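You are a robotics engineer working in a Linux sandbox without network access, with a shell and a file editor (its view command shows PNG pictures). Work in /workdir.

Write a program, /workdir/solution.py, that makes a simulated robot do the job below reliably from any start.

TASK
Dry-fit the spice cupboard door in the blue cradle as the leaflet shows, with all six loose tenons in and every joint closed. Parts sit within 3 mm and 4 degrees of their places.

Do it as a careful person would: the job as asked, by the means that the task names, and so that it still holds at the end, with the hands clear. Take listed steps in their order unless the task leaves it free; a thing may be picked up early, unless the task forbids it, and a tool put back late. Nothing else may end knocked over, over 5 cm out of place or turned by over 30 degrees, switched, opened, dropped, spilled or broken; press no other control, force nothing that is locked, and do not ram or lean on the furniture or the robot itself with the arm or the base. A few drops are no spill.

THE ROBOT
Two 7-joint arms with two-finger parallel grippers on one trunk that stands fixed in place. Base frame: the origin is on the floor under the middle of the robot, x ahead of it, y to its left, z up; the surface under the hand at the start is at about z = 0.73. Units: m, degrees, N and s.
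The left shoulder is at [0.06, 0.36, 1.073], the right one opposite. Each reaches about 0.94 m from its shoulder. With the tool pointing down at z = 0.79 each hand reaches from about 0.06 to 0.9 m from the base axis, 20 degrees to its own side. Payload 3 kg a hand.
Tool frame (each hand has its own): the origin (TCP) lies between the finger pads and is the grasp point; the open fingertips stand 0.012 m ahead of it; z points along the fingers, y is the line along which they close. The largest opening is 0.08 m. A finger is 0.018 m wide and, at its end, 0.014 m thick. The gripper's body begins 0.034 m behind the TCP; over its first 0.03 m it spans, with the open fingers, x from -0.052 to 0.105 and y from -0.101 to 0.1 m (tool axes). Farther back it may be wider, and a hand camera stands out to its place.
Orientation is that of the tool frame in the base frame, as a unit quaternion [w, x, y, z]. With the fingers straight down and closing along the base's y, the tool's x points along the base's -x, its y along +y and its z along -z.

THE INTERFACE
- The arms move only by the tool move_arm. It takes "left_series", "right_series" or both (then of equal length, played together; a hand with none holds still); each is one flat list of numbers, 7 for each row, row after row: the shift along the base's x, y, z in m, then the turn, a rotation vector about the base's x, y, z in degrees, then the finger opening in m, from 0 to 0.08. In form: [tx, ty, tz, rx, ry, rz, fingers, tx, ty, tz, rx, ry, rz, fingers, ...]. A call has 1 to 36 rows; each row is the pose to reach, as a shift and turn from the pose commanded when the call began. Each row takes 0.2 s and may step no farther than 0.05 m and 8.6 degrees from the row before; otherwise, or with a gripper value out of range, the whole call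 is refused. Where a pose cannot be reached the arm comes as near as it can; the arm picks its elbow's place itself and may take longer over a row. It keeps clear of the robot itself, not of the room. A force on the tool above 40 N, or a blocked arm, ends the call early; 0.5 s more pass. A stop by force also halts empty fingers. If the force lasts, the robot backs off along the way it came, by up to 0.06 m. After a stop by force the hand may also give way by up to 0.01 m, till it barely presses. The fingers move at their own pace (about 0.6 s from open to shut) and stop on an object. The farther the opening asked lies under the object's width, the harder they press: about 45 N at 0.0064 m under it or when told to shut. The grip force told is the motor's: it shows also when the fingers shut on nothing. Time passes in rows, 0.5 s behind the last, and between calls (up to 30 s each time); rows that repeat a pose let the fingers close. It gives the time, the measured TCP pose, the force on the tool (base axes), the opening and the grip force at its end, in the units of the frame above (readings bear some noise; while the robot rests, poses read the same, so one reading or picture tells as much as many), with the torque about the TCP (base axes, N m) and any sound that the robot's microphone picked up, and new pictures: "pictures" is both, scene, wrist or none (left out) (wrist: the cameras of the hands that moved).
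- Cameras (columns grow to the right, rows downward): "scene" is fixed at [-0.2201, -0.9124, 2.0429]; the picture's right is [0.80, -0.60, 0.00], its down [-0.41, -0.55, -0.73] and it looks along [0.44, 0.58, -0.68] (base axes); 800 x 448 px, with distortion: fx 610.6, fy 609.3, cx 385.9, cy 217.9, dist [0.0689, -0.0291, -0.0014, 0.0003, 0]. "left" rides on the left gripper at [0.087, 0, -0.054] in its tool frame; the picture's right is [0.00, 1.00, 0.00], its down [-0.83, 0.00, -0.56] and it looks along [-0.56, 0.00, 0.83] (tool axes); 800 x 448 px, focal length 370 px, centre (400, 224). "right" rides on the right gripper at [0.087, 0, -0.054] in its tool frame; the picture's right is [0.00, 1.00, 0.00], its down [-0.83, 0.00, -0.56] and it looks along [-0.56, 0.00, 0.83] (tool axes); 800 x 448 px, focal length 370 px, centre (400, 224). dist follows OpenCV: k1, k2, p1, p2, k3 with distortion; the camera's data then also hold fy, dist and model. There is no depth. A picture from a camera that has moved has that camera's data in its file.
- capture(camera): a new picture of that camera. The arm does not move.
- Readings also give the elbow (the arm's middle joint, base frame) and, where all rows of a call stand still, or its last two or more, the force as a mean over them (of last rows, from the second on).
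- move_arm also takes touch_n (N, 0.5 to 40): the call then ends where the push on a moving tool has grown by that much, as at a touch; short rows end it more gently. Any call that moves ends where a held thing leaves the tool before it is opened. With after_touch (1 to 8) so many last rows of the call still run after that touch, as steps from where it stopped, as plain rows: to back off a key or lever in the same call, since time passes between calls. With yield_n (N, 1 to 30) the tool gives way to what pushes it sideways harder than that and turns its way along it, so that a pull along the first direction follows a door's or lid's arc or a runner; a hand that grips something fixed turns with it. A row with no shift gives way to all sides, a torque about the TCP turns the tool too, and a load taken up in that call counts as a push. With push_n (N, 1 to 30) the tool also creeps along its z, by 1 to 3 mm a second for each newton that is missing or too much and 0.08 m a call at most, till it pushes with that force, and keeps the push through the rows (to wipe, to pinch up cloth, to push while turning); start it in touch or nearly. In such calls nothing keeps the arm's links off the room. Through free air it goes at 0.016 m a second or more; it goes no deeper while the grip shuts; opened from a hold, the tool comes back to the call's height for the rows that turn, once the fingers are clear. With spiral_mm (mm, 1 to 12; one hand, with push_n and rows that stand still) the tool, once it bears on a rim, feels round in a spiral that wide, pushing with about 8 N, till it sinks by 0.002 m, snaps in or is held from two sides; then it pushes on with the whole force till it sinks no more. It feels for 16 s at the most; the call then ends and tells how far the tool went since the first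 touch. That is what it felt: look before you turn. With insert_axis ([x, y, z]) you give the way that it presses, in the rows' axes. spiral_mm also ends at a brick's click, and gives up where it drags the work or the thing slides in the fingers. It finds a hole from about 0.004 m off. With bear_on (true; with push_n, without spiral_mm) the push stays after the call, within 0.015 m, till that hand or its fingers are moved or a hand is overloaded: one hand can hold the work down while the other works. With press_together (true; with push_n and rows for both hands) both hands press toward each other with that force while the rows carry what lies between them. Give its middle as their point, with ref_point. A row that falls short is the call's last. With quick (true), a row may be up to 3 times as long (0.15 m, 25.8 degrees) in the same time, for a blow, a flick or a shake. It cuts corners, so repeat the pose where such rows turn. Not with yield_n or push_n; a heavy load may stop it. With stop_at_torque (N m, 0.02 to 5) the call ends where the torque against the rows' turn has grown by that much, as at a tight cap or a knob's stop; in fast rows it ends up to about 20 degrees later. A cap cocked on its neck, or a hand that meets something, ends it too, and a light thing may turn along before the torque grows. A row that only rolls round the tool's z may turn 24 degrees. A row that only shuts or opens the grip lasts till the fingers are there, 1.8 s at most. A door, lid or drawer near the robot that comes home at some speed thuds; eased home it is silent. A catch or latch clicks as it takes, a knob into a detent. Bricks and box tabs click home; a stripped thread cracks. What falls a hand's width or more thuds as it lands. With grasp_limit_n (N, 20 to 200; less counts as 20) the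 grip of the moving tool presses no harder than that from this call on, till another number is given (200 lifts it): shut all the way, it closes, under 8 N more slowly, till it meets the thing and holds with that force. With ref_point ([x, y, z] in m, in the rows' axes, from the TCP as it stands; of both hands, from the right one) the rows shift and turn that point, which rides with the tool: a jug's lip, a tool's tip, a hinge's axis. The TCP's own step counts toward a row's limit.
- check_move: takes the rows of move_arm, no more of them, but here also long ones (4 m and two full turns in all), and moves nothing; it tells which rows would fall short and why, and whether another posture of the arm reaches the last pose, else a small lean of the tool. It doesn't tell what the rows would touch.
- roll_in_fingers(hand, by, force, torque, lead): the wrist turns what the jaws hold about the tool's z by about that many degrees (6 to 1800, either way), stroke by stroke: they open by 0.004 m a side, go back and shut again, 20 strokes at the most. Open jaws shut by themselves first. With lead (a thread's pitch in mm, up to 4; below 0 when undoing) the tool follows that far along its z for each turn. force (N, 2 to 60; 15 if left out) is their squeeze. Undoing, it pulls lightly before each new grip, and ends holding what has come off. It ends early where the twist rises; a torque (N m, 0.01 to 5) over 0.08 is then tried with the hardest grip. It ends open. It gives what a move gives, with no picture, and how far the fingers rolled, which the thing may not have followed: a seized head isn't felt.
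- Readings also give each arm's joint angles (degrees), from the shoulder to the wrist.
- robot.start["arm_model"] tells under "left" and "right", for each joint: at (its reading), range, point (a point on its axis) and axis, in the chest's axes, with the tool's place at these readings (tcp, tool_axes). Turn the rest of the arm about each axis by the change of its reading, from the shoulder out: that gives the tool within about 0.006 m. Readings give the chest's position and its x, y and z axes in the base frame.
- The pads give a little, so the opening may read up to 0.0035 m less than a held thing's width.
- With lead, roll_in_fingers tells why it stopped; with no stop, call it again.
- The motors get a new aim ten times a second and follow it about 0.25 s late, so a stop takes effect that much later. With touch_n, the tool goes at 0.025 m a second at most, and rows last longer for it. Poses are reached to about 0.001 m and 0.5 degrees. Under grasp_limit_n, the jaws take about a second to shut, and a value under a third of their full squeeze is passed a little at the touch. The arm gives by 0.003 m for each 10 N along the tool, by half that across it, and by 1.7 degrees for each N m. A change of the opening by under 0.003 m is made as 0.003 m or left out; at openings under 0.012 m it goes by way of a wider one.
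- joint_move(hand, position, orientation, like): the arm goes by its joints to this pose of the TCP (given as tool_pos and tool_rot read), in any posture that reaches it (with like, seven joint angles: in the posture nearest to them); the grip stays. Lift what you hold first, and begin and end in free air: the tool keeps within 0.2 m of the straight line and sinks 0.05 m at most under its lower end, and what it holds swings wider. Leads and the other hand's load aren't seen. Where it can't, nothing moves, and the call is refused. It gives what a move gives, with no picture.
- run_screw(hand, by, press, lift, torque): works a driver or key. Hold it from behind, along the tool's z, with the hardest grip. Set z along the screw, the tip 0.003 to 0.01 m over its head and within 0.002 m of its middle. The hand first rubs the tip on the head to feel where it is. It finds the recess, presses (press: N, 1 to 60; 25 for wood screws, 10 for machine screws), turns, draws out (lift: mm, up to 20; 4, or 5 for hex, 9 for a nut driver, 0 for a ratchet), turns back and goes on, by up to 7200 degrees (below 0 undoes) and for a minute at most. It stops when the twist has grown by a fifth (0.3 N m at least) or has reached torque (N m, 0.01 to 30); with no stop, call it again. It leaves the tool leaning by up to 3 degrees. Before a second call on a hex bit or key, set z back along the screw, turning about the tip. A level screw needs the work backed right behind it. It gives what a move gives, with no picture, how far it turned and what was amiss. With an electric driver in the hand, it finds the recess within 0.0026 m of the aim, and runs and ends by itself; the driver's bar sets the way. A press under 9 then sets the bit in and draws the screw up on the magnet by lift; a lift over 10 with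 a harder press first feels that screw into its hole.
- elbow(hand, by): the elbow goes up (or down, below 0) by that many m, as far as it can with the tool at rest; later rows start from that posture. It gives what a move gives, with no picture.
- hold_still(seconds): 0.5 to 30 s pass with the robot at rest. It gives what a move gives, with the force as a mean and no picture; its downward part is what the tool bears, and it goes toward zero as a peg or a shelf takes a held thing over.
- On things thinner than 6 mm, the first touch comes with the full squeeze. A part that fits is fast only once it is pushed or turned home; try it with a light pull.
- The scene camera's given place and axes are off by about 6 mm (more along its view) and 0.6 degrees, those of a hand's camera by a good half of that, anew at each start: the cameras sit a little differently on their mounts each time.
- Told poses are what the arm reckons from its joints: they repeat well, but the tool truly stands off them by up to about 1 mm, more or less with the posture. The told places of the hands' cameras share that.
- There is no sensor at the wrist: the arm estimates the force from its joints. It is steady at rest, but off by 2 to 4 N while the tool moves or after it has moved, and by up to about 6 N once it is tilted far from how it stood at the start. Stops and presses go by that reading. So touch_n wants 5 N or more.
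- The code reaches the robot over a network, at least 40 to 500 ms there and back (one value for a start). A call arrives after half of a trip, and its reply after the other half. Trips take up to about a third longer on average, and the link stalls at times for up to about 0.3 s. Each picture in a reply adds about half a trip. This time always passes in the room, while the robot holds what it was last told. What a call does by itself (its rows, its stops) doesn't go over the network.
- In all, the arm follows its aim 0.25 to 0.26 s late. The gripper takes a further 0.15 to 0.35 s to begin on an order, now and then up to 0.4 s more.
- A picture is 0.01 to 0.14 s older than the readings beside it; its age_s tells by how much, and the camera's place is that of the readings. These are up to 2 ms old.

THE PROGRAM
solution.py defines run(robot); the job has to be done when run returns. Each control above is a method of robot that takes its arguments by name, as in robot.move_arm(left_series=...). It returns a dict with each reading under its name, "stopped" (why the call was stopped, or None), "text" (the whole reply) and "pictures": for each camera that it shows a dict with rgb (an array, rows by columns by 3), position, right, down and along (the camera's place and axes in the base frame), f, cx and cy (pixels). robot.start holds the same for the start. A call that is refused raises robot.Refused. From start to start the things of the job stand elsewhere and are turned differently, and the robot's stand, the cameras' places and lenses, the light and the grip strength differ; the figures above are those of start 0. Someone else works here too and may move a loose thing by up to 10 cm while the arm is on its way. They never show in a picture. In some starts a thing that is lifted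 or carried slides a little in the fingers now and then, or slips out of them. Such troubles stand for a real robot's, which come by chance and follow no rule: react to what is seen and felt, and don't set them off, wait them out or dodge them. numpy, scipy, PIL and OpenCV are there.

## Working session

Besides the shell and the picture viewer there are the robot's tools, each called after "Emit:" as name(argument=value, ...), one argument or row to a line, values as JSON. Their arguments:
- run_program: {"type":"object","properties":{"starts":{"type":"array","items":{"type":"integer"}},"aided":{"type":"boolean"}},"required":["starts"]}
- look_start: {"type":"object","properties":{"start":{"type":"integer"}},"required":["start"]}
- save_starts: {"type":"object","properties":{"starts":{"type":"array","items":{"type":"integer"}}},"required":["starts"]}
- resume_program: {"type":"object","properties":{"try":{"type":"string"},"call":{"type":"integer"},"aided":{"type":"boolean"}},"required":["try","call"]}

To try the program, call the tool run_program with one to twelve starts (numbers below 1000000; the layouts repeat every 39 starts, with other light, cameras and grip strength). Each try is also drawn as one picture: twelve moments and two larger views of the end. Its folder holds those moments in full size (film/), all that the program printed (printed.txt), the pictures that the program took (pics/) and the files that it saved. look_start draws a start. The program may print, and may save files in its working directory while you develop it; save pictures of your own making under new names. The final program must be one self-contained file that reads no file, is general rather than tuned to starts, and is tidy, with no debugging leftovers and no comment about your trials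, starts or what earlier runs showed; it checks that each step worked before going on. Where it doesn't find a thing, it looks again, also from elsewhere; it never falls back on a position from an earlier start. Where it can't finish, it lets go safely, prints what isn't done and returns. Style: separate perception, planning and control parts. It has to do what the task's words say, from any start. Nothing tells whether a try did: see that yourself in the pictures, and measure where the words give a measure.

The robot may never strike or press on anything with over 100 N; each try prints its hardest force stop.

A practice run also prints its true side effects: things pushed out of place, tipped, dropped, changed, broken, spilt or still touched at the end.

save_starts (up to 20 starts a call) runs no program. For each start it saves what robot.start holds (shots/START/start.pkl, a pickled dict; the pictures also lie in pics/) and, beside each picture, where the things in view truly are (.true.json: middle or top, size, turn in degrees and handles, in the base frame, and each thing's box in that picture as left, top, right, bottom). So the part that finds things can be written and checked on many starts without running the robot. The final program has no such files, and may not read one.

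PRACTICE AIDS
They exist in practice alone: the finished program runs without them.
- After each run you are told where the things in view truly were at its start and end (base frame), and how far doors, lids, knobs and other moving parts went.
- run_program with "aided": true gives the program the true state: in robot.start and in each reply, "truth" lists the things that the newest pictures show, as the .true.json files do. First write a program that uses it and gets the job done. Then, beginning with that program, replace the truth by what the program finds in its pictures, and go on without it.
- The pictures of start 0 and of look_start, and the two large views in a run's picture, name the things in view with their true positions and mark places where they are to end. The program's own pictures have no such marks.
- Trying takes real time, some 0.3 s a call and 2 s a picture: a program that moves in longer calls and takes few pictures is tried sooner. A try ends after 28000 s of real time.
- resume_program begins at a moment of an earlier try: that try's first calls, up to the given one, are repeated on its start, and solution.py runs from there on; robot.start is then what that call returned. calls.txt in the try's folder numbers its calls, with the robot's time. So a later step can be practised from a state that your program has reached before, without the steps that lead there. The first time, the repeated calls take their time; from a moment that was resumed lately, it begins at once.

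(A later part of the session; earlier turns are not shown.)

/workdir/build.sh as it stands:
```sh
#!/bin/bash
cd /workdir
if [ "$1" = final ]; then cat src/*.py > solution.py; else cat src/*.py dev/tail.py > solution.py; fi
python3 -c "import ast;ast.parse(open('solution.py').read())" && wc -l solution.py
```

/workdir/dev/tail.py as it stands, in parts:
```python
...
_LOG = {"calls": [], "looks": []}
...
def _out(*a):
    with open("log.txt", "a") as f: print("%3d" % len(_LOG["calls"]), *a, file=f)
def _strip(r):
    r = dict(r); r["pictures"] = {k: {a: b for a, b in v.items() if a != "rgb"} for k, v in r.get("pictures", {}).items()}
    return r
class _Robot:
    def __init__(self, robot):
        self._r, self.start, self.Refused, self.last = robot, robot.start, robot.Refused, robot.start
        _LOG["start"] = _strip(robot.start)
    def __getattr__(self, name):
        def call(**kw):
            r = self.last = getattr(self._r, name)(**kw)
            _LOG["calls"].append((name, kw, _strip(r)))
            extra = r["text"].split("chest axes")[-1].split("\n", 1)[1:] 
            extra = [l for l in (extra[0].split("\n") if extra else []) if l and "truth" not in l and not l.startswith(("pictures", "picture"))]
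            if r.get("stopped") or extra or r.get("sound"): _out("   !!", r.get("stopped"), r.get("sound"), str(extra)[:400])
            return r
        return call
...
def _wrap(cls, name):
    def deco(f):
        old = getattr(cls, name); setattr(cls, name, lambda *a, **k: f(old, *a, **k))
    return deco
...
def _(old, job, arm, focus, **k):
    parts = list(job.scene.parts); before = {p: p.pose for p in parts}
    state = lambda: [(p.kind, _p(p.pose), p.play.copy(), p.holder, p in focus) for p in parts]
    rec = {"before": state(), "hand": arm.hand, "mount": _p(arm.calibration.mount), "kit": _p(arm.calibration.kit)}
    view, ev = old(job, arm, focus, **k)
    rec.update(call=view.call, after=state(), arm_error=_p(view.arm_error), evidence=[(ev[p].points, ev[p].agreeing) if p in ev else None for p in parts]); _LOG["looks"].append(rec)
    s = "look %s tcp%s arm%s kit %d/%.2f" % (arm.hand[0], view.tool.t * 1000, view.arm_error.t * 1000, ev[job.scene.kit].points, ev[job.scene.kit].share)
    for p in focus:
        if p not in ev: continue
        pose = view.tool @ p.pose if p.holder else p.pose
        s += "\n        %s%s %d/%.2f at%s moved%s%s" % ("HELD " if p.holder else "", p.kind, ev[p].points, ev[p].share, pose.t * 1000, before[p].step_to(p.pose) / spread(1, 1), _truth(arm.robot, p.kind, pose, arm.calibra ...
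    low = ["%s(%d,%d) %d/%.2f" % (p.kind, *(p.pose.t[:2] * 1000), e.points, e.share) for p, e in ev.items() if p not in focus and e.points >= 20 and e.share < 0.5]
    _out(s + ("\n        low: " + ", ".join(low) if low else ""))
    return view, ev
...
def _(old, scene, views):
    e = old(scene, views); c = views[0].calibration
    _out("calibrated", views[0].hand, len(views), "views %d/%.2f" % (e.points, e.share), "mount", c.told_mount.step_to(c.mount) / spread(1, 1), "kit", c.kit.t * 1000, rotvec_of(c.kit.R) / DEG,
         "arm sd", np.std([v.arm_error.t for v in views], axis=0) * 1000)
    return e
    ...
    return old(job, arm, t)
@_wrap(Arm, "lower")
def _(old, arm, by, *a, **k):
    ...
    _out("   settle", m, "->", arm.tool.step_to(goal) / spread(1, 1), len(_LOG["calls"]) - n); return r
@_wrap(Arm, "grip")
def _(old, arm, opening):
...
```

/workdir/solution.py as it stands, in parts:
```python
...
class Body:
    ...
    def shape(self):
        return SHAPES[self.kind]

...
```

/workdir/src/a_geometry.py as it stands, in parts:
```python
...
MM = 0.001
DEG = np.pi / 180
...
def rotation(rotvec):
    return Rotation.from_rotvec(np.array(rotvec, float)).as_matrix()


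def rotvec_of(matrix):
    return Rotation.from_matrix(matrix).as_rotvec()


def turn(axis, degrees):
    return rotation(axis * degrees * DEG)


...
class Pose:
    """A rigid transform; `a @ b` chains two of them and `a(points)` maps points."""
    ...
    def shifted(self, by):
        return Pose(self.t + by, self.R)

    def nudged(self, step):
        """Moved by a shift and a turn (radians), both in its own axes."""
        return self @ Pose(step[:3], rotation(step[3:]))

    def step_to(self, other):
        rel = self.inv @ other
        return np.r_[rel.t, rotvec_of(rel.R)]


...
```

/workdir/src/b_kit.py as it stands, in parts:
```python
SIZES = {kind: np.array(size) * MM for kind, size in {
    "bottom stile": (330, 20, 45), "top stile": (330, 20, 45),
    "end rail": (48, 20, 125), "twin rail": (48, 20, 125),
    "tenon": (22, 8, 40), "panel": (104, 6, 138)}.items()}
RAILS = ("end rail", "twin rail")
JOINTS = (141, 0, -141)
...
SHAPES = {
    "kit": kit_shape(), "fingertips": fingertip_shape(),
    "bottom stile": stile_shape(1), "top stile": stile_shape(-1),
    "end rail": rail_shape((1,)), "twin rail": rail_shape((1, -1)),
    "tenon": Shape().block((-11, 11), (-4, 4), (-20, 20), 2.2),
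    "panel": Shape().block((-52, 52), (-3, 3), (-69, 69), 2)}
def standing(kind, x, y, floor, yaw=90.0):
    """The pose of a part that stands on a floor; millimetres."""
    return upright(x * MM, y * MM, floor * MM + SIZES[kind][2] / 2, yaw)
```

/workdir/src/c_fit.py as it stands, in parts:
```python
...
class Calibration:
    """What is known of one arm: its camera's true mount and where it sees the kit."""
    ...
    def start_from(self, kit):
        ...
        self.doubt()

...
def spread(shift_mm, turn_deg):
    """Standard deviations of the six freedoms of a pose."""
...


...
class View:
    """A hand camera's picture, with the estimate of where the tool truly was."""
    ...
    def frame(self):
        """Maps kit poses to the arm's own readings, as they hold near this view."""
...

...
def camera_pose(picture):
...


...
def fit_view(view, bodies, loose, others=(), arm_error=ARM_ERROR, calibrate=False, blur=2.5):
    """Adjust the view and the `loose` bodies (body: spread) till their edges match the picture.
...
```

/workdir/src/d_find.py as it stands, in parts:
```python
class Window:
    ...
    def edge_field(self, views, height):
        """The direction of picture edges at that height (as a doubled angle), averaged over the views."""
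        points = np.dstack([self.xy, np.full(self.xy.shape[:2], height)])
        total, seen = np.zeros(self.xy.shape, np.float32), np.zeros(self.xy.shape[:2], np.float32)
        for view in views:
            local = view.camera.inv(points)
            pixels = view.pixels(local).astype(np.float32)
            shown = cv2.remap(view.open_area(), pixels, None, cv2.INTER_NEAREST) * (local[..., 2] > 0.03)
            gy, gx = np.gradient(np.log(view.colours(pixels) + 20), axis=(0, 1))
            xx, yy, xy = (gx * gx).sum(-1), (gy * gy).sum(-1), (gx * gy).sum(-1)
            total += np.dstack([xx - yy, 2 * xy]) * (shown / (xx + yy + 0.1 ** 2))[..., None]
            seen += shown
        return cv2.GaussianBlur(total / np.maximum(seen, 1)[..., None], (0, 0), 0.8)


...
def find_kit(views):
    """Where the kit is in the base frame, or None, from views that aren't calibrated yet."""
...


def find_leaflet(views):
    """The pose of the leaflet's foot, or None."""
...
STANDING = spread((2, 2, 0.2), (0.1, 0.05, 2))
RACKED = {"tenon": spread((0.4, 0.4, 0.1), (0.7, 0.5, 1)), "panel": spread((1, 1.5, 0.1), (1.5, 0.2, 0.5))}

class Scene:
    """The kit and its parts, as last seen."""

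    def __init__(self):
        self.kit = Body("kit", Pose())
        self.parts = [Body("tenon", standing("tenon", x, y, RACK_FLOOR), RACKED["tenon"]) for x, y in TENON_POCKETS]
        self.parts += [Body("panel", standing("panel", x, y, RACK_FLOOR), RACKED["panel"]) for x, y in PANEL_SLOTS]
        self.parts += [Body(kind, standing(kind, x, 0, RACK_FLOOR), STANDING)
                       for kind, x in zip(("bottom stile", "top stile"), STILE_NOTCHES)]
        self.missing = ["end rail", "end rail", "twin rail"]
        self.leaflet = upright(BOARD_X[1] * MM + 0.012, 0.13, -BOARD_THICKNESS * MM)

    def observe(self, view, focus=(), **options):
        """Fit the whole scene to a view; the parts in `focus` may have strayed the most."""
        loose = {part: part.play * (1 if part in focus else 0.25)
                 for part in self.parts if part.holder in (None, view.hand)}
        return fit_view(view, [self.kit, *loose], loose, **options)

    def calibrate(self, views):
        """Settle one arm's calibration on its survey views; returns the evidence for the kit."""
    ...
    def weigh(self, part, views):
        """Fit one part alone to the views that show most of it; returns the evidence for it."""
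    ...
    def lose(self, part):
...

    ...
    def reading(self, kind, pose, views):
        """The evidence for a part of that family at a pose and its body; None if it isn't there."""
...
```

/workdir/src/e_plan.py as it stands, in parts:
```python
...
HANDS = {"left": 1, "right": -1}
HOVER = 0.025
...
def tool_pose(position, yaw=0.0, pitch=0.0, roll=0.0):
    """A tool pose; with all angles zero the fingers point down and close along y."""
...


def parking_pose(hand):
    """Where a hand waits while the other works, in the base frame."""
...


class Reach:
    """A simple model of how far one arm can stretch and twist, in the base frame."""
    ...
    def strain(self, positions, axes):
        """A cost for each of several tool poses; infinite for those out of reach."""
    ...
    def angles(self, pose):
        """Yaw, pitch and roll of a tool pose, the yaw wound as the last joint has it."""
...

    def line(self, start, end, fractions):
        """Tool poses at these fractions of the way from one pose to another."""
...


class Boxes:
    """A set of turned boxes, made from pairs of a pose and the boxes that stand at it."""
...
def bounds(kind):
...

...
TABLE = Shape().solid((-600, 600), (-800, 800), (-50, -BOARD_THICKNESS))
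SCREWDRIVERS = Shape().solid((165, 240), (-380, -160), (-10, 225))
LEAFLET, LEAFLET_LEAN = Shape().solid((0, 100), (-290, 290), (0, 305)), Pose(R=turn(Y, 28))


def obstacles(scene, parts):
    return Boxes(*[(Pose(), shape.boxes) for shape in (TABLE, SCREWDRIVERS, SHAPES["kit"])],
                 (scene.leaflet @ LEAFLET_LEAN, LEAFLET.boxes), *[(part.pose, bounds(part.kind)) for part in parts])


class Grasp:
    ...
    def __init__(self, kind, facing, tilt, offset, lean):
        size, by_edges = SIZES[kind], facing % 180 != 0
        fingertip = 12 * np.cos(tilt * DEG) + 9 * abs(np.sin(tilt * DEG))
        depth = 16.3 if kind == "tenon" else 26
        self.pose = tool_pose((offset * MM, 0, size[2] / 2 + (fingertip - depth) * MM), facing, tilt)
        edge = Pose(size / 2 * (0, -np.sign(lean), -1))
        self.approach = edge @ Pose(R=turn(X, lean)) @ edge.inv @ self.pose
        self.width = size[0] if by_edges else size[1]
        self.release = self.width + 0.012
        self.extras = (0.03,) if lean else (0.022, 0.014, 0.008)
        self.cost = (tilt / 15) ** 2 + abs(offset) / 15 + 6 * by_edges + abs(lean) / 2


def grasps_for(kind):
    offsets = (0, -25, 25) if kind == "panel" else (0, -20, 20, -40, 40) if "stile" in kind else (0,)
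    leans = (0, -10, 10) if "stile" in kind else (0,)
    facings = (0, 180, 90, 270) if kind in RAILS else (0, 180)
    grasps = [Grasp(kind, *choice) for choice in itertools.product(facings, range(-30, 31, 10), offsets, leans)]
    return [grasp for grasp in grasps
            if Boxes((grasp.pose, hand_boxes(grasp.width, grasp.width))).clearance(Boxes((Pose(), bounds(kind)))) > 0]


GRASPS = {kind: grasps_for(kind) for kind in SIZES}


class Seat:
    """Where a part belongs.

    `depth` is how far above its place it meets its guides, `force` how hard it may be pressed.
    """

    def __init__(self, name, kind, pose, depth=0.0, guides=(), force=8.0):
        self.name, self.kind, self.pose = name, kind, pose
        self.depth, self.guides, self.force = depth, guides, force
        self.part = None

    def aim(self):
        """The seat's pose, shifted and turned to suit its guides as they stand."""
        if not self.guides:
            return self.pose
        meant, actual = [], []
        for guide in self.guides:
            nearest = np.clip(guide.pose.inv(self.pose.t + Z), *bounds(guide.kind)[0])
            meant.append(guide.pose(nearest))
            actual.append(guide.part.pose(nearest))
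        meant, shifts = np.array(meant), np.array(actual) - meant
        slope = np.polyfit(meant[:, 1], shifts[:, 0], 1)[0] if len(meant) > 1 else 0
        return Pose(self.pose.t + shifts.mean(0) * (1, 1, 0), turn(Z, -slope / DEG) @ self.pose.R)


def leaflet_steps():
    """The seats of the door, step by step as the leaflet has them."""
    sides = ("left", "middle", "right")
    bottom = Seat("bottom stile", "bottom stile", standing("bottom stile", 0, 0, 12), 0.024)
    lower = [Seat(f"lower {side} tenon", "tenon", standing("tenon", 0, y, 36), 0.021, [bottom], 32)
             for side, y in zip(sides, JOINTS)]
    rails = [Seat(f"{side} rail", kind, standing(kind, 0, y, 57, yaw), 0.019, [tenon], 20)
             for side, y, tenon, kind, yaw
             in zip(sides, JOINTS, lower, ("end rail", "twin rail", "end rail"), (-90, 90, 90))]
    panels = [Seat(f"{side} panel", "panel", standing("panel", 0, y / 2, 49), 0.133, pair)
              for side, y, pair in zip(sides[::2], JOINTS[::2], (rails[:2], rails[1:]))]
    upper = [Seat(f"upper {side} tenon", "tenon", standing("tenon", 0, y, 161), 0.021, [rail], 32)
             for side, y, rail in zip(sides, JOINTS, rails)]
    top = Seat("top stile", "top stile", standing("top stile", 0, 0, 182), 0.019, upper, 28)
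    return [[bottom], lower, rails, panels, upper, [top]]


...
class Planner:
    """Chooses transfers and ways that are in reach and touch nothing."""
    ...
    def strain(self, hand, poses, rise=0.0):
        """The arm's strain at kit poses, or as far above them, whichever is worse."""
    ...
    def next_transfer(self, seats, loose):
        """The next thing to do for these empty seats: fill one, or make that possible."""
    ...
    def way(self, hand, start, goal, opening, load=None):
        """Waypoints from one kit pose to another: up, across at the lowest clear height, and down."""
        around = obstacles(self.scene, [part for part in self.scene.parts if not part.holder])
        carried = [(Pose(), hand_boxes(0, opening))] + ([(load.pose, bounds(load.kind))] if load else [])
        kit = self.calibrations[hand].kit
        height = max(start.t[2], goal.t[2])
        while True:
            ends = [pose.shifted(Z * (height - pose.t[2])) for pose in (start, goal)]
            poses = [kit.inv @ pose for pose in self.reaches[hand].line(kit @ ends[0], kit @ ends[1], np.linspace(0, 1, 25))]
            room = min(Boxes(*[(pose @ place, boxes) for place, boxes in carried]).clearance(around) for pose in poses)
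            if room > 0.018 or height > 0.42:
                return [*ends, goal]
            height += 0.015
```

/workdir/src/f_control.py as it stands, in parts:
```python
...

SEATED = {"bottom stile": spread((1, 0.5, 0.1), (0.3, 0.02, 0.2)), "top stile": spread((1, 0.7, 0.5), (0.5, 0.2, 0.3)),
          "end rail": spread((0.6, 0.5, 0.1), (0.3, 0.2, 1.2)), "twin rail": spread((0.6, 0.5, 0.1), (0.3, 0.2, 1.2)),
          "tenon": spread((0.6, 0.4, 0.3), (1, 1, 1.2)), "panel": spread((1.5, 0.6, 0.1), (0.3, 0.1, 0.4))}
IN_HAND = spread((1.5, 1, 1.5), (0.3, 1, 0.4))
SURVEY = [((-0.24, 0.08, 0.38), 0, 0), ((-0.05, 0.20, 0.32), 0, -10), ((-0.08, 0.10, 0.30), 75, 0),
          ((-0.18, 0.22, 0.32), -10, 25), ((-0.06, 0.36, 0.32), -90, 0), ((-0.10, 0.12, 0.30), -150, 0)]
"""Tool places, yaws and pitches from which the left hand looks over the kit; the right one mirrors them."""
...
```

```bash
cd /workdir; rm src/f_control.py; cat > src/f_arm.py <<'E'


# =============================================================================
# Control
# =============================================================================

class Mishap(Exception):
    """Something went otherwise than planned; the step is looked at and tried anew."""


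class Impasse(Exception):
    """The job can't be finished."""


STIFFNESS = 1800
"""Newtons per metre that the aim lies under a tool which bears on something."""
FULLY_OPEN = 0.08


def eased(strides):
    """Fractions of a way that is so many full strides long, with short steps at both ends."""
    count = int(np.ceil(strides)) + (2 if strides > 0.4 else 0)
    ramp = np.minimum(np.arange(count), np.arange(count)[::-1]) if count else np.zeros(1)
    steps = np.minimum((ramp + 1) / 3, 1)
    return np.cumsum(steps) / steps.sum()


class Arm:
    """Moves one arm to poses in the kit frame.

    `aim` is the pose last commanded, in the base frame; `frame` maps kit poses to such poses.
    """

    def __init__(self, robot, hand):
        self.robot, self.hand = robot, hand
        self.reading = robot.start
        self.reach = Reach(robot.start, hand)
        self.calibration = Calibration(self.told.inv @ camera_pose(robot.start["pictures"][hand]))
        self.aim, self.frame = self.told, self.calibration.kit
        self.opening = FULLY_OPEN
        self.parked = False

    @property
    def told(self):
        w, *xyz = self.reading[self.hand + "_tool_rot"]
        return Pose(self.reading[self.hand + "_tool_pos"], Rotation.from_quat([*xyz, w]).as_matrix())

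    @property
    def tool(self):
        return self.frame.inv @ self.told

    @property
    def gap(self):
        return self.reading[self.hand + "_finger_gap"]

    @property
    def load(self):
        """The upward force on the tool."""
        return self.reading[self.hand + "_contact_force"][2]

    def play(self, poses, **options):
        """Command a row for each of these base-frame poses."""
        self.parked = False
        for first in range(0, len(poses), 24):
            rows = poses[first:first + 24]
            series = [float(value) for pose in rows
                      for value in (*(pose.t - self.aim.t), *rotvec_of(pose.R @ self.aim.R.T) / DEG, self.opening)]
            self.reading = self.robot.move_arm(**{self.hand + "_series": series}, **options)
            self.aim = self.told if self.reading["stopped"] else rows[-1]
            if self.reading["stopped"]:
                raise Mishap(f"the {self.hand} arm was stopped: {self.reading['stopped']}")

    def rows(self, goals, stride):
        """Rows that lead by way of these poses, easing in and out of each."""
        corners, rows = [self.aim] + [self.frame @ goal for goal in goals], []
        for start, end in zip(corners, corners[1:]):
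            turned = np.abs(self.reach.angles(end) - self.reach.angles(start)).sum()
            strides = max(np.linalg.norm(end.t - start.t) / stride, turned / 7)
            if strides > 0.05 or end is corners[-1]:
                rows += self.reach.line(start, end, eased(strides))
        return rows

    def move(self, *goals, stride=0.02):
        """Go through free air by way of these poses, and make sure that the last is reached."""
        for _ in range(2):
            self.play(self.rows(goals, stride))
            error = self.aim.step_to(self.told)
            if np.all(np.abs(error) < spread(2, 1.5)):
                self.aim = self.aim.nudged(0.3 * error)
                return
            self.aim, goals = self.told, goals[-1:]
        raise Mishap(f"the {self.hand} hand doesn't get to its place")

    def push(self, pose, *levels):
        """Aim at these heights above a pose, one after the other, whether or not the tool can follow.

        Returns the height at which it ends.
        """
        goal, rows = self.frame @ pose, []
        at = (self.frame.inv @ self.aim).t[2] - pose.t[2]
        for level in levels:
            count = int(np.ceil(abs(level - at) / (0.005 if level < at else 0.012))) or 1
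            rows += [goal.shifted(Z * height) for height in np.linspace(at, level, count + 1)[1:]]
            at = level
        self.play(rows)
        return self.tool.t[2] - pose.t[2]

    def bear_down(self, pose, force, enough=-0.004):
        """Lower the tool to a pose and on, till it presses with a force or is low enough; then ease off.

        Returns its height above the pose.
        """
        idle, level = self.load, -0.003
        for _ in range(8):
            height = self.push(pose, level)
            missing = force - max(self.load - idle, (height - level) * STIFFNESS * 0.7)
            if missing < 3 or height < enough:
                break
            level -= min(missing / STIFFNESS, 0.01)
        self.push(pose, height - 0.5 * MM)
        return height

    def grip(self, opening):
        self.opening = opening
        self.play([self.aim])

    def look(self):
        self.play([self.aim], pictures="wrist")
        return View(self.reading["pictures"][self.hand], self.hand, self.told, self.gap, self.calibration)

    def park(self):
        if not self.parked:
            self.frame = self.calibration.kit
            self.move(self.tool.shifted(Z * max(0.3 - self.tool.t[2], 0)),
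                      self.frame.inv @ parking_pose(self.hand), stride=0.048)
            self.parked = True
E
cat > src/g_job.py <<'E'


SURVEY = [((-0.24, 0.08, 0.38), 0, 0), ((-0.05, 0.20, 0.32), 0, -10), ((-0.08, 0.10, 0.30), 75, 0),
          ((-0.18, 0.22, 0.32), -10, 25), ((-0.06, 0.36, 0.32), -90, 0), ((-0.10, 0.12, 0.30), -150, 0)]
"""Tool places, yaws and pitches from which the left hand looks over the kit; the right one mirrors them."""
LOOKOUTS = [(0.38, 0.08, 1.17), (0.55, 0.0, 1.17), (0.45, 0.3, 1.17)]


class Job:
    """Builds the door, checking each move by sight and feel."""

    def __init__(self, robot):
        self.arms = {hand: Arm(robot, hand) for hand in HANDS}
        self.scene = Scene()
        self.planner = Planner(self.scene, {hand: arm.reach for hand, arm in self.arms.items()},
                               {hand: arm.calibration for hand, arm in self.arms.items()})
        self.steps = leaflet_steps()
        self.seats = [seat for step in self.steps for seat in step]

    @property
    def loose(self):
        return [part for part in self.scene.parts if all(seat.part is not part for seat in self.seats)]

    def take_arm(self, hand):
        """One arm works at a time; the other waits aside."""
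        for other in self.arms.values():
            if other.hand != hand:
                other.park()
        return self.arms[hand]

    def travel(self, arm, goal, load=None):
        arm.frame = arm.calibration.kit
        way = self.planner.way(arm.hand, arm.tool, goal, max(arm.opening, arm.gap), load)
        arm.move(*way, stride=0.035 if load else 0.048)

    # ---- looking ----

    def locate_kit(self):
        arm, views = self.take_arm("left"), []
        for place in LOOKOUTS:
            arm.move(arm.tool.shifted(Z * max(0.33 - arm.tool.t[2], 0)), arm.frame.inv @ tool_pose(place), stride=0.048)
            views.append(arm.look())
            kit = find_kit(views)
            if kit is not None:
                return kit
        raise Impasse("the kit with the blue cradle isn't in sight")

    def tour(self, hand):
        """Pictures of one hand's side of the board from all around."""
        arm, side, views = self.take_arm(hand), HANDS[hand], []
        for (x, y, z), yaw, pitch in SURVEY:
            pose = tool_pose((x, side * y, z), side * yaw, pitch)
            if self.planner.strain(hand, [pose])[0] < np.inf:
                self.travel(arm, pose)
                views.append(arm.look())
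        return views

    def survey(self):
        """Find the kit, calibrate both hand cameras on it and find the parts that stand loose."""
        kit, views = self.locate_kit(), []
        for hand, arm in self.arms.items():
            arm.calibration.start_from(kit)
            own = self.tour(hand)
            if not self.scene.calibrate(own).confirms:
                raise Impasse(f"the {hand} camera's pictures don't match the kit")
            kit = arm.calibration.kit
            views += own
        self.scene.leaflet = find_leaflet(views) or self.scene.leaflet
        for part in [part for part in self.scene.parts if "stile" in part.kind]:
            if self.scene.weigh(part, views).share < 0.75:
                self.scene.lose(part)
        self.scene.search(views)

    def search(self):
        """Look over the board, with one hand and then the other, for the parts that are missing."""
        views = []
        for hand in sorted(HANDS, key=lambda hand: self.arms[hand].parked):
            if self.scene.missing:
                views += self.tour(hand)
                for view in views:
                    self.scene.locate(view)
                self.scene.search(views)

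    def observe(self, arm, focus):
        """Look, and bring the scene and the arm's own frame up to date."""
        view = arm.look()
        evidence = self.scene.observe(view, focus)
        arm.frame = view.frame
        return view, evidence

    # ---- taking ----

    def sight(self, arm, part):
        """Make sure that a part about to be taken stands where it is thought to."""
        view, evidence = self.observe(arm, [part])
        if part.kind not in RACKED and not evidence[part].confirms:
            self.scene.lose(part)
            self.scene.search([view], part.pose.t)
            raise Mishap(f"the {part.kind} isn't where it was")

    def pick(self, arm, transfer):
        part, grasp = transfer.part, transfer.grasp

        def above(height):
            return (part.pose @ grasp.approach).shifted(Z * height)

        arm.opening = transfer.opening
        self.travel(arm, above(0.045))
        self.sight(arm, part)
        arm.move(above(0.035), above(0))
        if part.kind not in RACKED:
            self.sight(arm, part)
            arm.move(above(0))
        arm.grip(0)
        if not -0.004 < arm.gap - grasp.width < 0.0015:
            arm.grip(transfer.opening)
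            arm.move(above(0.045))
            self.scene.lose(part)
            raise Mishap(f"the fingers didn't close on the {part.kind}")
        out = part.pose.R[:, 2]
        part.pose, part.play, part.holder = grasp.held(arm.tool.inv @ part.pose), grasp.play, arm.hand
        arm.move(arm.tool.shifted(out * 0.035), stride=0.012)

    # ---- placing ----

    def insert(self, arm, transfer):
        """Bring the held part to its seat and into its guides; returns the tool's pose with the part home."""
        part, seat = transfer.part, transfer.seat
        focus = [part, *seat.guiding_parts()]

        def home(lift=0.0):
            return (seat.aim() @ transfer.flip @ part.pose.inv).shifted(Z * lift)

        self.travel(arm, home(seat.depth + HOVER), part)
        for taps in (5, 9, 20):
            self.observe(arm, focus)
            arm.move(home(seat.depth + 0.015), home(seat.depth + 0.005), stride=0.012)
            self.observe(arm, focus)
            for offset in search_pattern(taps):
                pose, clear, under = home().shifted(offset), seat.depth + 0.004, seat.depth - seat.probe
                if not seat.depth or arm.push(pose, clear, clear, under) < under + 0.003:
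                    return pose
                arm.push(pose, clear)
            arm.move(home(seat.depth + HOVER))
        raise Mishap(f"the {part.kind} doesn't go into its place")

    def place(self, arm, transfer):
        part, seat = transfer.part, transfer.seat
        home = self.insert(arm, transfer)
        if seat.depth > 0.05:
            arm.play(arm.rows([home.shifted(Z * 0.014)], 0.015))
        if part.kind == "tenon":
            arm.push(home, arm.push(home, 0.002) - MM)
        else:
            arm.bear_down(home, min(seat.force, 15), enough=MM)
        arm.grip(transfer.grasp.release)
        part.pose, part.holder = seat.aim(), None
        part.play = SEATED[part.kind] if seat.depth else STANDING
        if seat in self.seats:
            seat.part = part
            self.press(arm, seat, part.pose((0, 0, SIZES[part.kind][2] / 2)) * Z + home.t * (1, 1, 0), home.R)
        arm.opening = 0.04
        arm.move(home.shifted(Z * 0.055))
        self.observe(arm, [part, *seat.guiding_parts()])

    def press(self, arm, seat, spot, attitude):
        """Press on a spot with the shut fingers; returns how far it stays above its proper height."""
        touch = touching(spot, attitude)
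        arm.move(touch.shifted(Z * 0.016))
        arm.grip(0)
        proud = arm.bear_down(touch, seat.force)
        arm.move(touch.shifted(Z * 0.016))
        return proud

    # ---- the job ----

    def fill(self, step):
        """Do one step of the leaflet."""
        self.search()
        for _ in range(len(step) + 8):
            seats = [seat for seat in step if seat.part is None]
            if not seats:
                return
            transfer = self.planner.next_transfer(seats, self.loose)
            if transfer is None:
                raise Impasse(f"there is no way to get the {seats[0].name} into place")
            arm = self.take_arm(transfer.hand)
            try:
                self.pick(arm, transfer)
                self.place(arm, transfer)
            except Mishap as mishap:
                print(mishap)
                if transfer.part.holder:
                    if arm.gap > transfer.grasp.width - 0.004:
                        raise Impasse(str(mishap))
                    self.scene.lose(transfer.part)
                    arm.opening = FULLY_OPEN
                self.search()
        raise Impasse(f"the {step[0].kind} step keeps going wrong")

    def inspect(self):
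        arm = self.take_arm("left")
        for y in (0.1, -0.05):
            arm.opening = FULLY_OPEN
            self.travel(arm, tool_pose((-0.09, y, 0.27), 0, -20))
            self.observe(arm, [seat.part for seat in self.seats if seat.part])

    def build(self):
        self.survey()
        for step in self.steps:
            self.fill(step)
        self.inspect()

    def finish(self):
        for arm in self.arms.values():
            arm.park()


def run(robot):
    job = Job(robot)
    try:
        job.build()
        print("The door is dry-fitted in the cradle.")
    except (Impasse, Mishap) as reason:
        print(f"Stopped: {reason}.")
        print("Not done:", ", ".join(seat.name for seat in job.seats if seat.part is None))
    job.finish()
E
python3 - <<'E'
s=open('src/d_find.py').read()
s=s.replace('''

class Scene:''','''SEATED = {"bottom stile": spread((1, 0.5, 0.1), (0.3, 0.02, 0.2)), "top stile": spread((1, 0.7, 0.5), (0.5, 0.2, 0.3)),
          "tenon": spread((0.4, 0.3, 0.3), (1, 1, 1)), "panel": spread((1.5, 0.6, 0.2), (0.3, 0.1, 0.4)),
          **dict.fromkeys(RAILS, spread((0.6, 0.5, 0.2), (0.3, 0.2, 1.2)))}


class Scene:''')
s=s.replace('''        for view in views:
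            view.arm_error = Pose()
            fit_view(view, [self.kit], {}, self.parts)
        return evidence
''','''        for view in views:
            self.locate(view)
        return evidence

    def locate(self, view):
        """Work out from the kit alone where a view was taken."""
        view.arm_error = Pose()
        fit_view(view, [self.kit], {}, self.parts)
''')
s=s.replace('def observe(self, view, focus=(), **options):','def observe(self, view, focus=()):').replace("[self.kit, *loose], loose, **options)","[self.kit, *loose], loose)")
open('src/d_find.py','w').write(s)
s=open('src/e_plan.py').read()
s=s.replace('''        self.cost = (tilt / 15) ** 2 + abs(offset) / 15 + 6 * by_edges + abs(lean) / 2
''','''        self.cost = (tilt / 15) ** 2 + abs(offset) / 15 + 6 * by_edges + abs(lean) / 2
        self.play = spread((0.5, 0.7, 0.3), (1, 0.4, 0.4)) if by_edges else spread((0.7, 0.5, 0.3), (0.4, 1, 0.4))

    def held(self, before):
        """The part's pose in the tool frame once the fingers, in shutting, have centred and squared it."""
        if self.approach.step_to(self.pose).round(6).any():
            return self.pose.inv
        off = before @ self.pose
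        return Pose(off.t * (1, 0, 1), rotation(rotvec_of(off.R) * Y)) @ self.pose.inv
''')
s=s.replace('''GRASPS = {kind: grasps_for(kind) for kind in SIZES}
''','''GRASPS = {kind: grasps_for(kind) for kind in SIZES}


def touching(spot, attitude):
    """The tool pose in which the lowest part of the shut fingertips rests on a spot."""
    corner = np.clip(-attitude[2, 0] / 0.1, -1, 1)
    return Pose(spot - attitude @ (9 * corner, 0, 12) * MM, attitude)


def search_pattern(count):
    """Level offsets that start at none and spread outward evenly."""
    return [turn(Z, 137.5 * rank + 40 * count) @ X * 0.6 * MM * np.sqrt(rank) for rank in range(count)]
''')
s=s.replace('''    `depth` is how far above its place it meets its guides, `force` how hard it may be pressed.
    """

    def __init__(self, name, kind, pose, depth=0.0, guides=(), force=8.0):
        self.name, self.kind, self.pose = name, kind, pose
        self.depth, self.guides, self.force = depth, guides, force
        self.part = None
''','''    `depth` is how far above its place it meets its guides, `force` how hard it may be pressed,
    and `probe` how far past their rim it is aimed to feel whether it goes in.
    """

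    def __init__(self, name, kind, pose, depth=0.0, guides=(), force=8.0, probe=0.0065):
        self.name, self.kind, self.pose = name, kind, pose
        self.depth, self.guides, self.force, self.probe = depth, guides, force, probe
        self.part = None

    def guiding_parts(self):
        """The parts that this one goes into, and those that they stand in."""
        return [part for guide in self.guides for part in (guide.part, *guide.guiding_parts())]
''')
s=s.replace('''    rails = [Seat(f"{side} rail", kind, standing(kind, 0, y, 57, yaw), 0.019, [tenon], 20)
             for side, y, tenon, kind, yaw
             in zip(sides, JOINTS, lower, ("end rail", "twin rail", "end rail"), (-90, 90, 90))]''','''    rails = [Seat(f"{side} rail", kind, standing(kind, 0, y, 57, yaw), 0.019, [bottom], 20)
             for side, y, kind, yaw in zip(sides, JOINTS, ("end rail", "twin rail", "end rail"), (-90, 90, 90))]''')
s=s.replace("0.019, upper, 28)","0.019, rails, 28, 0.011)")
s=s.replace('''        around = obstacles(self.scene, [part for part in self.scene.parts if not part.holder])
        carried''','''        around = obstacles(self.scene, [part for part in self.scene.parts if not part.holder], ROAMING)
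        carried''')
s=s.replace('''def obstacles(scene, parts):
    return Boxes(*[(Pose(), shape.boxes) for shape in (TABLE, SCREWDRIVERS, SHAPES["kit"])],
                 (scene.leaflet @ LEAFLET_LEAN, LEAFLET.boxes), *[(part.pose, bounds(part.kind)) for part in parts])
''','''ROAMING = 0.1
"""How far someone may have moved a part that stands free."""


def obstacles(scene, parts, roaming=0.0):
    widening = np.array([[-1, -1, 0], [1, 1, 0]]) * roaming
    return Boxes(*[(Pose(), shape.boxes) for shape in (TABLE, SCREWDRIVERS, SHAPES["kit"])],
                 (scene.leaflet @ LEAFLET_LEAN, LEAFLET.boxes),
                 *[(part.pose, bounds(part.kind) + widening * (part.play is STANDING)) for part in parts])
''')
s=s.replace('''Pose(R=turn(Y, 28))


ROAMING''','''Pose(R=turn(Y, 28))
ROAMING''')
open('src/e_plan.py','w').write(s)

s=open('dev/tail.py').read()
a=s.index('@_wrap(Arm, "lower")'); b=s.index('@_wrap(Arm, "grip")')
s=s[:a]+'''@_wrap(Arm, "push")
def _(old, arm, pose, *levels):
    r = old(arm, pose, *levels); _out("   push %.1f -> %.1f off %s F%s" % (levels[-1] * 1000, r * 1000, (arm.tool.t - pose.t)[:2] * 1000, arm.reading[arm.hand + "_contact_force"]), "at", pose.t[:2] * 1000); return r
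@_wrap(Job, "press")
def _(old, job, arm, seat, *a):
    r = old(job, arm, seat, *a); _out("PRESSED", seat.name, "proud %.1f" % (r * 1000)); return r
'''+s[b:]
s=s.replace('''            extra = r["text"]''','''            _track(r)
            extra = r["text"]''')
s=s.replace('''class _Robot:''','''_SEEN = []
def _track(r):
    for t in r.get("truth", []) if r.get("pictures") else []:
        if "centre" not in t: continue
        c = np.array(t["centre"]); same = [s for s in _SEEN if s["name"] == t["name"]]
        if not any(np.linalg.norm(c - s["centre"]) < 0.004 and abs(s["tilt"] - t["tilt"]) < 4 for s in same):
            near = min(np.linalg.norm(c - r[h + "_tool_pos"]) for h in HANDS)
            if same and len(_LOG["calls"]) and near > 0.085 and _LOG.get("origin") is not None and np.linalg.norm((c - _LOG["origin"]) * (1, 0, 0)) > 0.004:
                _out("   truth new:", t["name"], (c - _LOG["origin"]) * 1000, t["yaw"], t["tilt"])
            _SEEN.append(t)
class _Robot:''')
s=s.replace('''        _LOG["start"] = _strip(robot.start)
''','''        _LOG["start"] = _strip(robot.start); _track(robot.start)
''')
s=s.replace("for p in focus:\n        if p not in ev: continue","for p in dict.fromkeys(focus):\n        if p not in ev or not ev[p].points: continue")
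s=s.replace('''"arm sd", np.std([v.arm_error.t for v in views], axis=0) * 1000)''','''"arm mean", np.mean([v.arm_error.t for v in views], axis=0) * 1000, "sd", np.std([v.arm_error.t for v in views], axis=0) * 1000)''')
open('dev/tail.py','w').write(s)
E
./build.sh; cat dev/plantest.py | head -40; timeout 550 python3 dev/plantest.py 2>&1 | tail -42 | cut -c1-170
```

```text
1528 solution.py
exec(open('/workdir/dev/load.py').read())
def layout(s):
    org,T=truth_of(s); st=start_of(s); sc=Scene(); sc.missing=[]
    for t in T:
        p=upright(*(np.array(t.get('centre',[0,0,0]))-org),t.get('yaw',0))
        if 'rail' in t['name']: sc.parts.append(Body(KIND[t['name']],p))
        if t['name']=='grooved stile' and t['tilt']<90: [b for b in sc.parts if b.kind=='bottom stile'][0].pose=p
    L=pickle.load(open('/workdir/dev/leaflets.pkl','rb'))[s]
    if 0<L[0][1]: sc.leaflet=Pose(*L)
    cal={h:Calibration(Pose()) for h in HANDS}
    for c in cal.values(): c.kit=Pose(org)
    return org,sc,Planner(sc,{h:Reach(st,h) for h in HANDS},cal)
def simulate(org,sc,pl):
    loose=list(sc.parts); out=[]; ok=True; extra=0
    for step in leaflet_steps():
        for n in range(10):
            seats=[x for x in step if x.part is None]
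            if not seats: break
            t=pl.next_transfer(seats,loose)
            if t is None: out.append('FAIL '+seats[0].name); return False,out,extra
            g=t.grasp.pose; e=Rotation.from_matrix(g.R@DOWN).as_euler('ZYX',degrees=True)
            tag=t.hand[0].upper()+('e' if t.grasp.width>0.03 else '')+('%+d'%round(e[1]) if abs(e[1])>1 else '')+('@%d'%round(g.t[0]*1000) if abs(g.t[0])>0.001 else '')+('~' if abs(t.grasp.approach.t[1])>1e-3 else '')+('n' if t.opening-t.grasp.width<0.02 else '')
            if t.seat in step: t.seat.part=t.part; loose.remove(t.part)
            else: tag='[%s %s>(%d,%d)]'%(tag,t.part.kind[:3],*(t.seat.pose.t[:2]*1000)); extra+=1
            t.part.pose=t.seat.pose; out.append(tag)
        else: out.append('LOOP'); return False,out,extra
        out.append('|')
    return True,out,extra
if __name__=='__main__':
  for s in map(int,sys.argv[1:]) if len(sys.argv)>1 else range(39):
    t0=time.time(); org,sc,pl=layout(s); ok,out,_=simulate(org,sc,pl)
    print(s,org[:2],' '.join(out),'%.0fs'%(time.time()-t0),flush=True)
0 [0.68 0.06] L | L-20 L L-10 | L L R | R-20 R | L-10 R R+10 | L | 0s
1 [0.73 0.06] L+10@20 | [L-10 twi>(-80,360)] L L-10 R+20 | L L R+10 | R-30@-25 R-10 | L-10 R-10 R | L | 0s
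2 [0.73 0.06] L | L L-10 R+20 | L L L-10 | R-30@-25 R-10 | L-10 R-10 R | L | 0s
3 [0.64 0.16] L+10 | L-20 L L | L L L | L R | L L L | L | 0s
4 [0.73 0.11] L | L L L-10 | L Le+10 L | [R-20 pan>(0,-70)] L R-20 | L L-10 R | L | 0s
5 [ 0.79 -0.04] R-10 | [L-10 twi>(-120,390)] L-30 R-10 R | L-10 Le+20 Re-10 | R-30@-25 R-10 | [R ten>(-200,-60)] L-10 R-10 R | R-10 | 0s
6 [0.68 0.06] L | L L L-10 | L L L+10 | R-20 R | L-10 R R+10 | L | 0s
7 [0.73 0.06] L | [L twi>(-220,210)] L+10 L-10 R+20 | L L Le+20 | R-30@-25 R-10 | L-10 R-10 R | L | 0s
8 [0.64 0.01] L | L-10 L L-10 | L L Le | R R | R-10 R+10 R-20 | L | 0s
9 [0.68 0.06] L~ | L L L-10 | L L-10 L | R-20 R | L-10 R R+10 | L | 0s
10 [0.68 0.11] L | L L L | L L L | R-20@-25 R-10 | L L R | L | 0s
11 [ 0.73 -0.04] R+10 | L-10 R R+10 | L-10 R R | R-10 R | R-20 R R | R | 0s
12 [0.73 0.01] L-10 | L-10 R-10 R+20 | L-10 L R-10 | R-20@-25 R-10 | L-10 R-10 R | R-10 | 0s
13 [0.53 0.06] L | L L L-10 | L L Le+30 | L R | L-10 L-20 L-20 | R | 0s
14 [0.68 0.06] L | L L L-10 | L L R | R-20 R | L-10 R R+10 | L | 0s
15 [0.73 0.01] L-10 | L-10 R-10 R+20 | L R-10 R+20 | R-20@-25 R-10 | L-10 R-10 R | R-10 | 0s
16 [0.73 0.06] L | L L-10 R+20 | L R L | R-30@-25 R-10 | L-10 R-10 R | L | 0s
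17 [0.73 0.16] L | L L L | L L L | [R-20@-25 pan>(0,-70)] L R-20@-25 | L L L-10 | L | 0s
18 [0.73 0.01] L-10 | [L-10n end>(-140,390)] L-10 R-10 R+20 | L-20 L [L end>(-200,180)] R | R-20@-25 R-10 | L-10 R-10 R | R-10 | 0s
19 [0.64 0.01] L | L L L-10 | R L L | R R | R-10 R+10 R-20 | L | 0s
20 [0.53 0.16] L+10@20 | L L+30 L | L L+30 R-10 | L L | L L L | R | 0s
21 [0.58 0.11] R | L L L | L L L+30 | L R | L L L-10 | L | 0s
22 [0.68 0.16] L | L-20 L L | L L L | L R-10 | L L L | L | 0s
23 [0.73 0.11] L | L L L-10 | L L L-10 | [R-20 pan>(0,-70)] L R-20 | L L-10 R | L | 0s
24 [ 0.64 -0.04] L | [L twi>(-40,360)] R-10 R+10 R+10 | L L R | R R | R-10 R-20 R-20 | L | 0s
25 [0.73 0.01] L-10 | [Le-10 twi>(-40,360)] L R-10 R+20 | L+10 L-10 Le-20 | R-20@-25 R-10 | L-10 R-10 R | R-10 | 0s
26 [0.68 0.16] L | L L L | L L L | L R-10 | L L L | L | 0s
27 [ 0.73 -0.04] R | L-10 R R+10 | L+10 [L end>(-200,60)] L-10 R | R-10 R | R-20 R R | R | 0s
28 [0.58 0.11] R | L+10 L L | L L L | L R | L L L-10 | L | 0s
29 [0.73 0.11] L | L+30 L L-10 | L-10 L-10 L | [R-20 pan>(0,-70)] L R-20 | L L-10 R | L | 0s
30 [0.68 0.16] L | L L L | L L L+10 | L R-10 | L L L | L | 0s
31 [0.73 0.11] L | [L+10 twi>(-40,360)] L L L-10 | L L L-10 | [R-20 pan>(0,-70)] L R-20 | L L-10 R | L | 0s
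32 [0.53 0.16] R | L L L | L L+30 R-10 | L L | L L L | R | 0s
33 [0.73 0.06] L | L L-10 R+20 | L L-10 L | R-30@-25 R-10 | L-10 R-10 R | L | 0s
34 [ 0.79 -0.04] R-10 | [L end>(-220,270)] L-30 R-10 R | L-10 Le+20 R-10 | R-30@-25 R-10 | [R ten>(-200,-60)] L-10 R-10 R | R-10 | 0s
35 [0.68 0.11] L | L L L | L L L | R-20@-25 R-10 | L L R | L | 0s
36 [0.58 0.11] R | L-20 L L | L L L | L R | L L L | L | 0s
37 [0.68 0.11] L | L L L | L L L | R-20@-25 R-10 | L L R | L | 0s
38 [0.73 0.11] L | L L L-10 | L L-10 L | [R-20 pan>(0,-70)] L R-20 | L L-10 R | L | 0s
```

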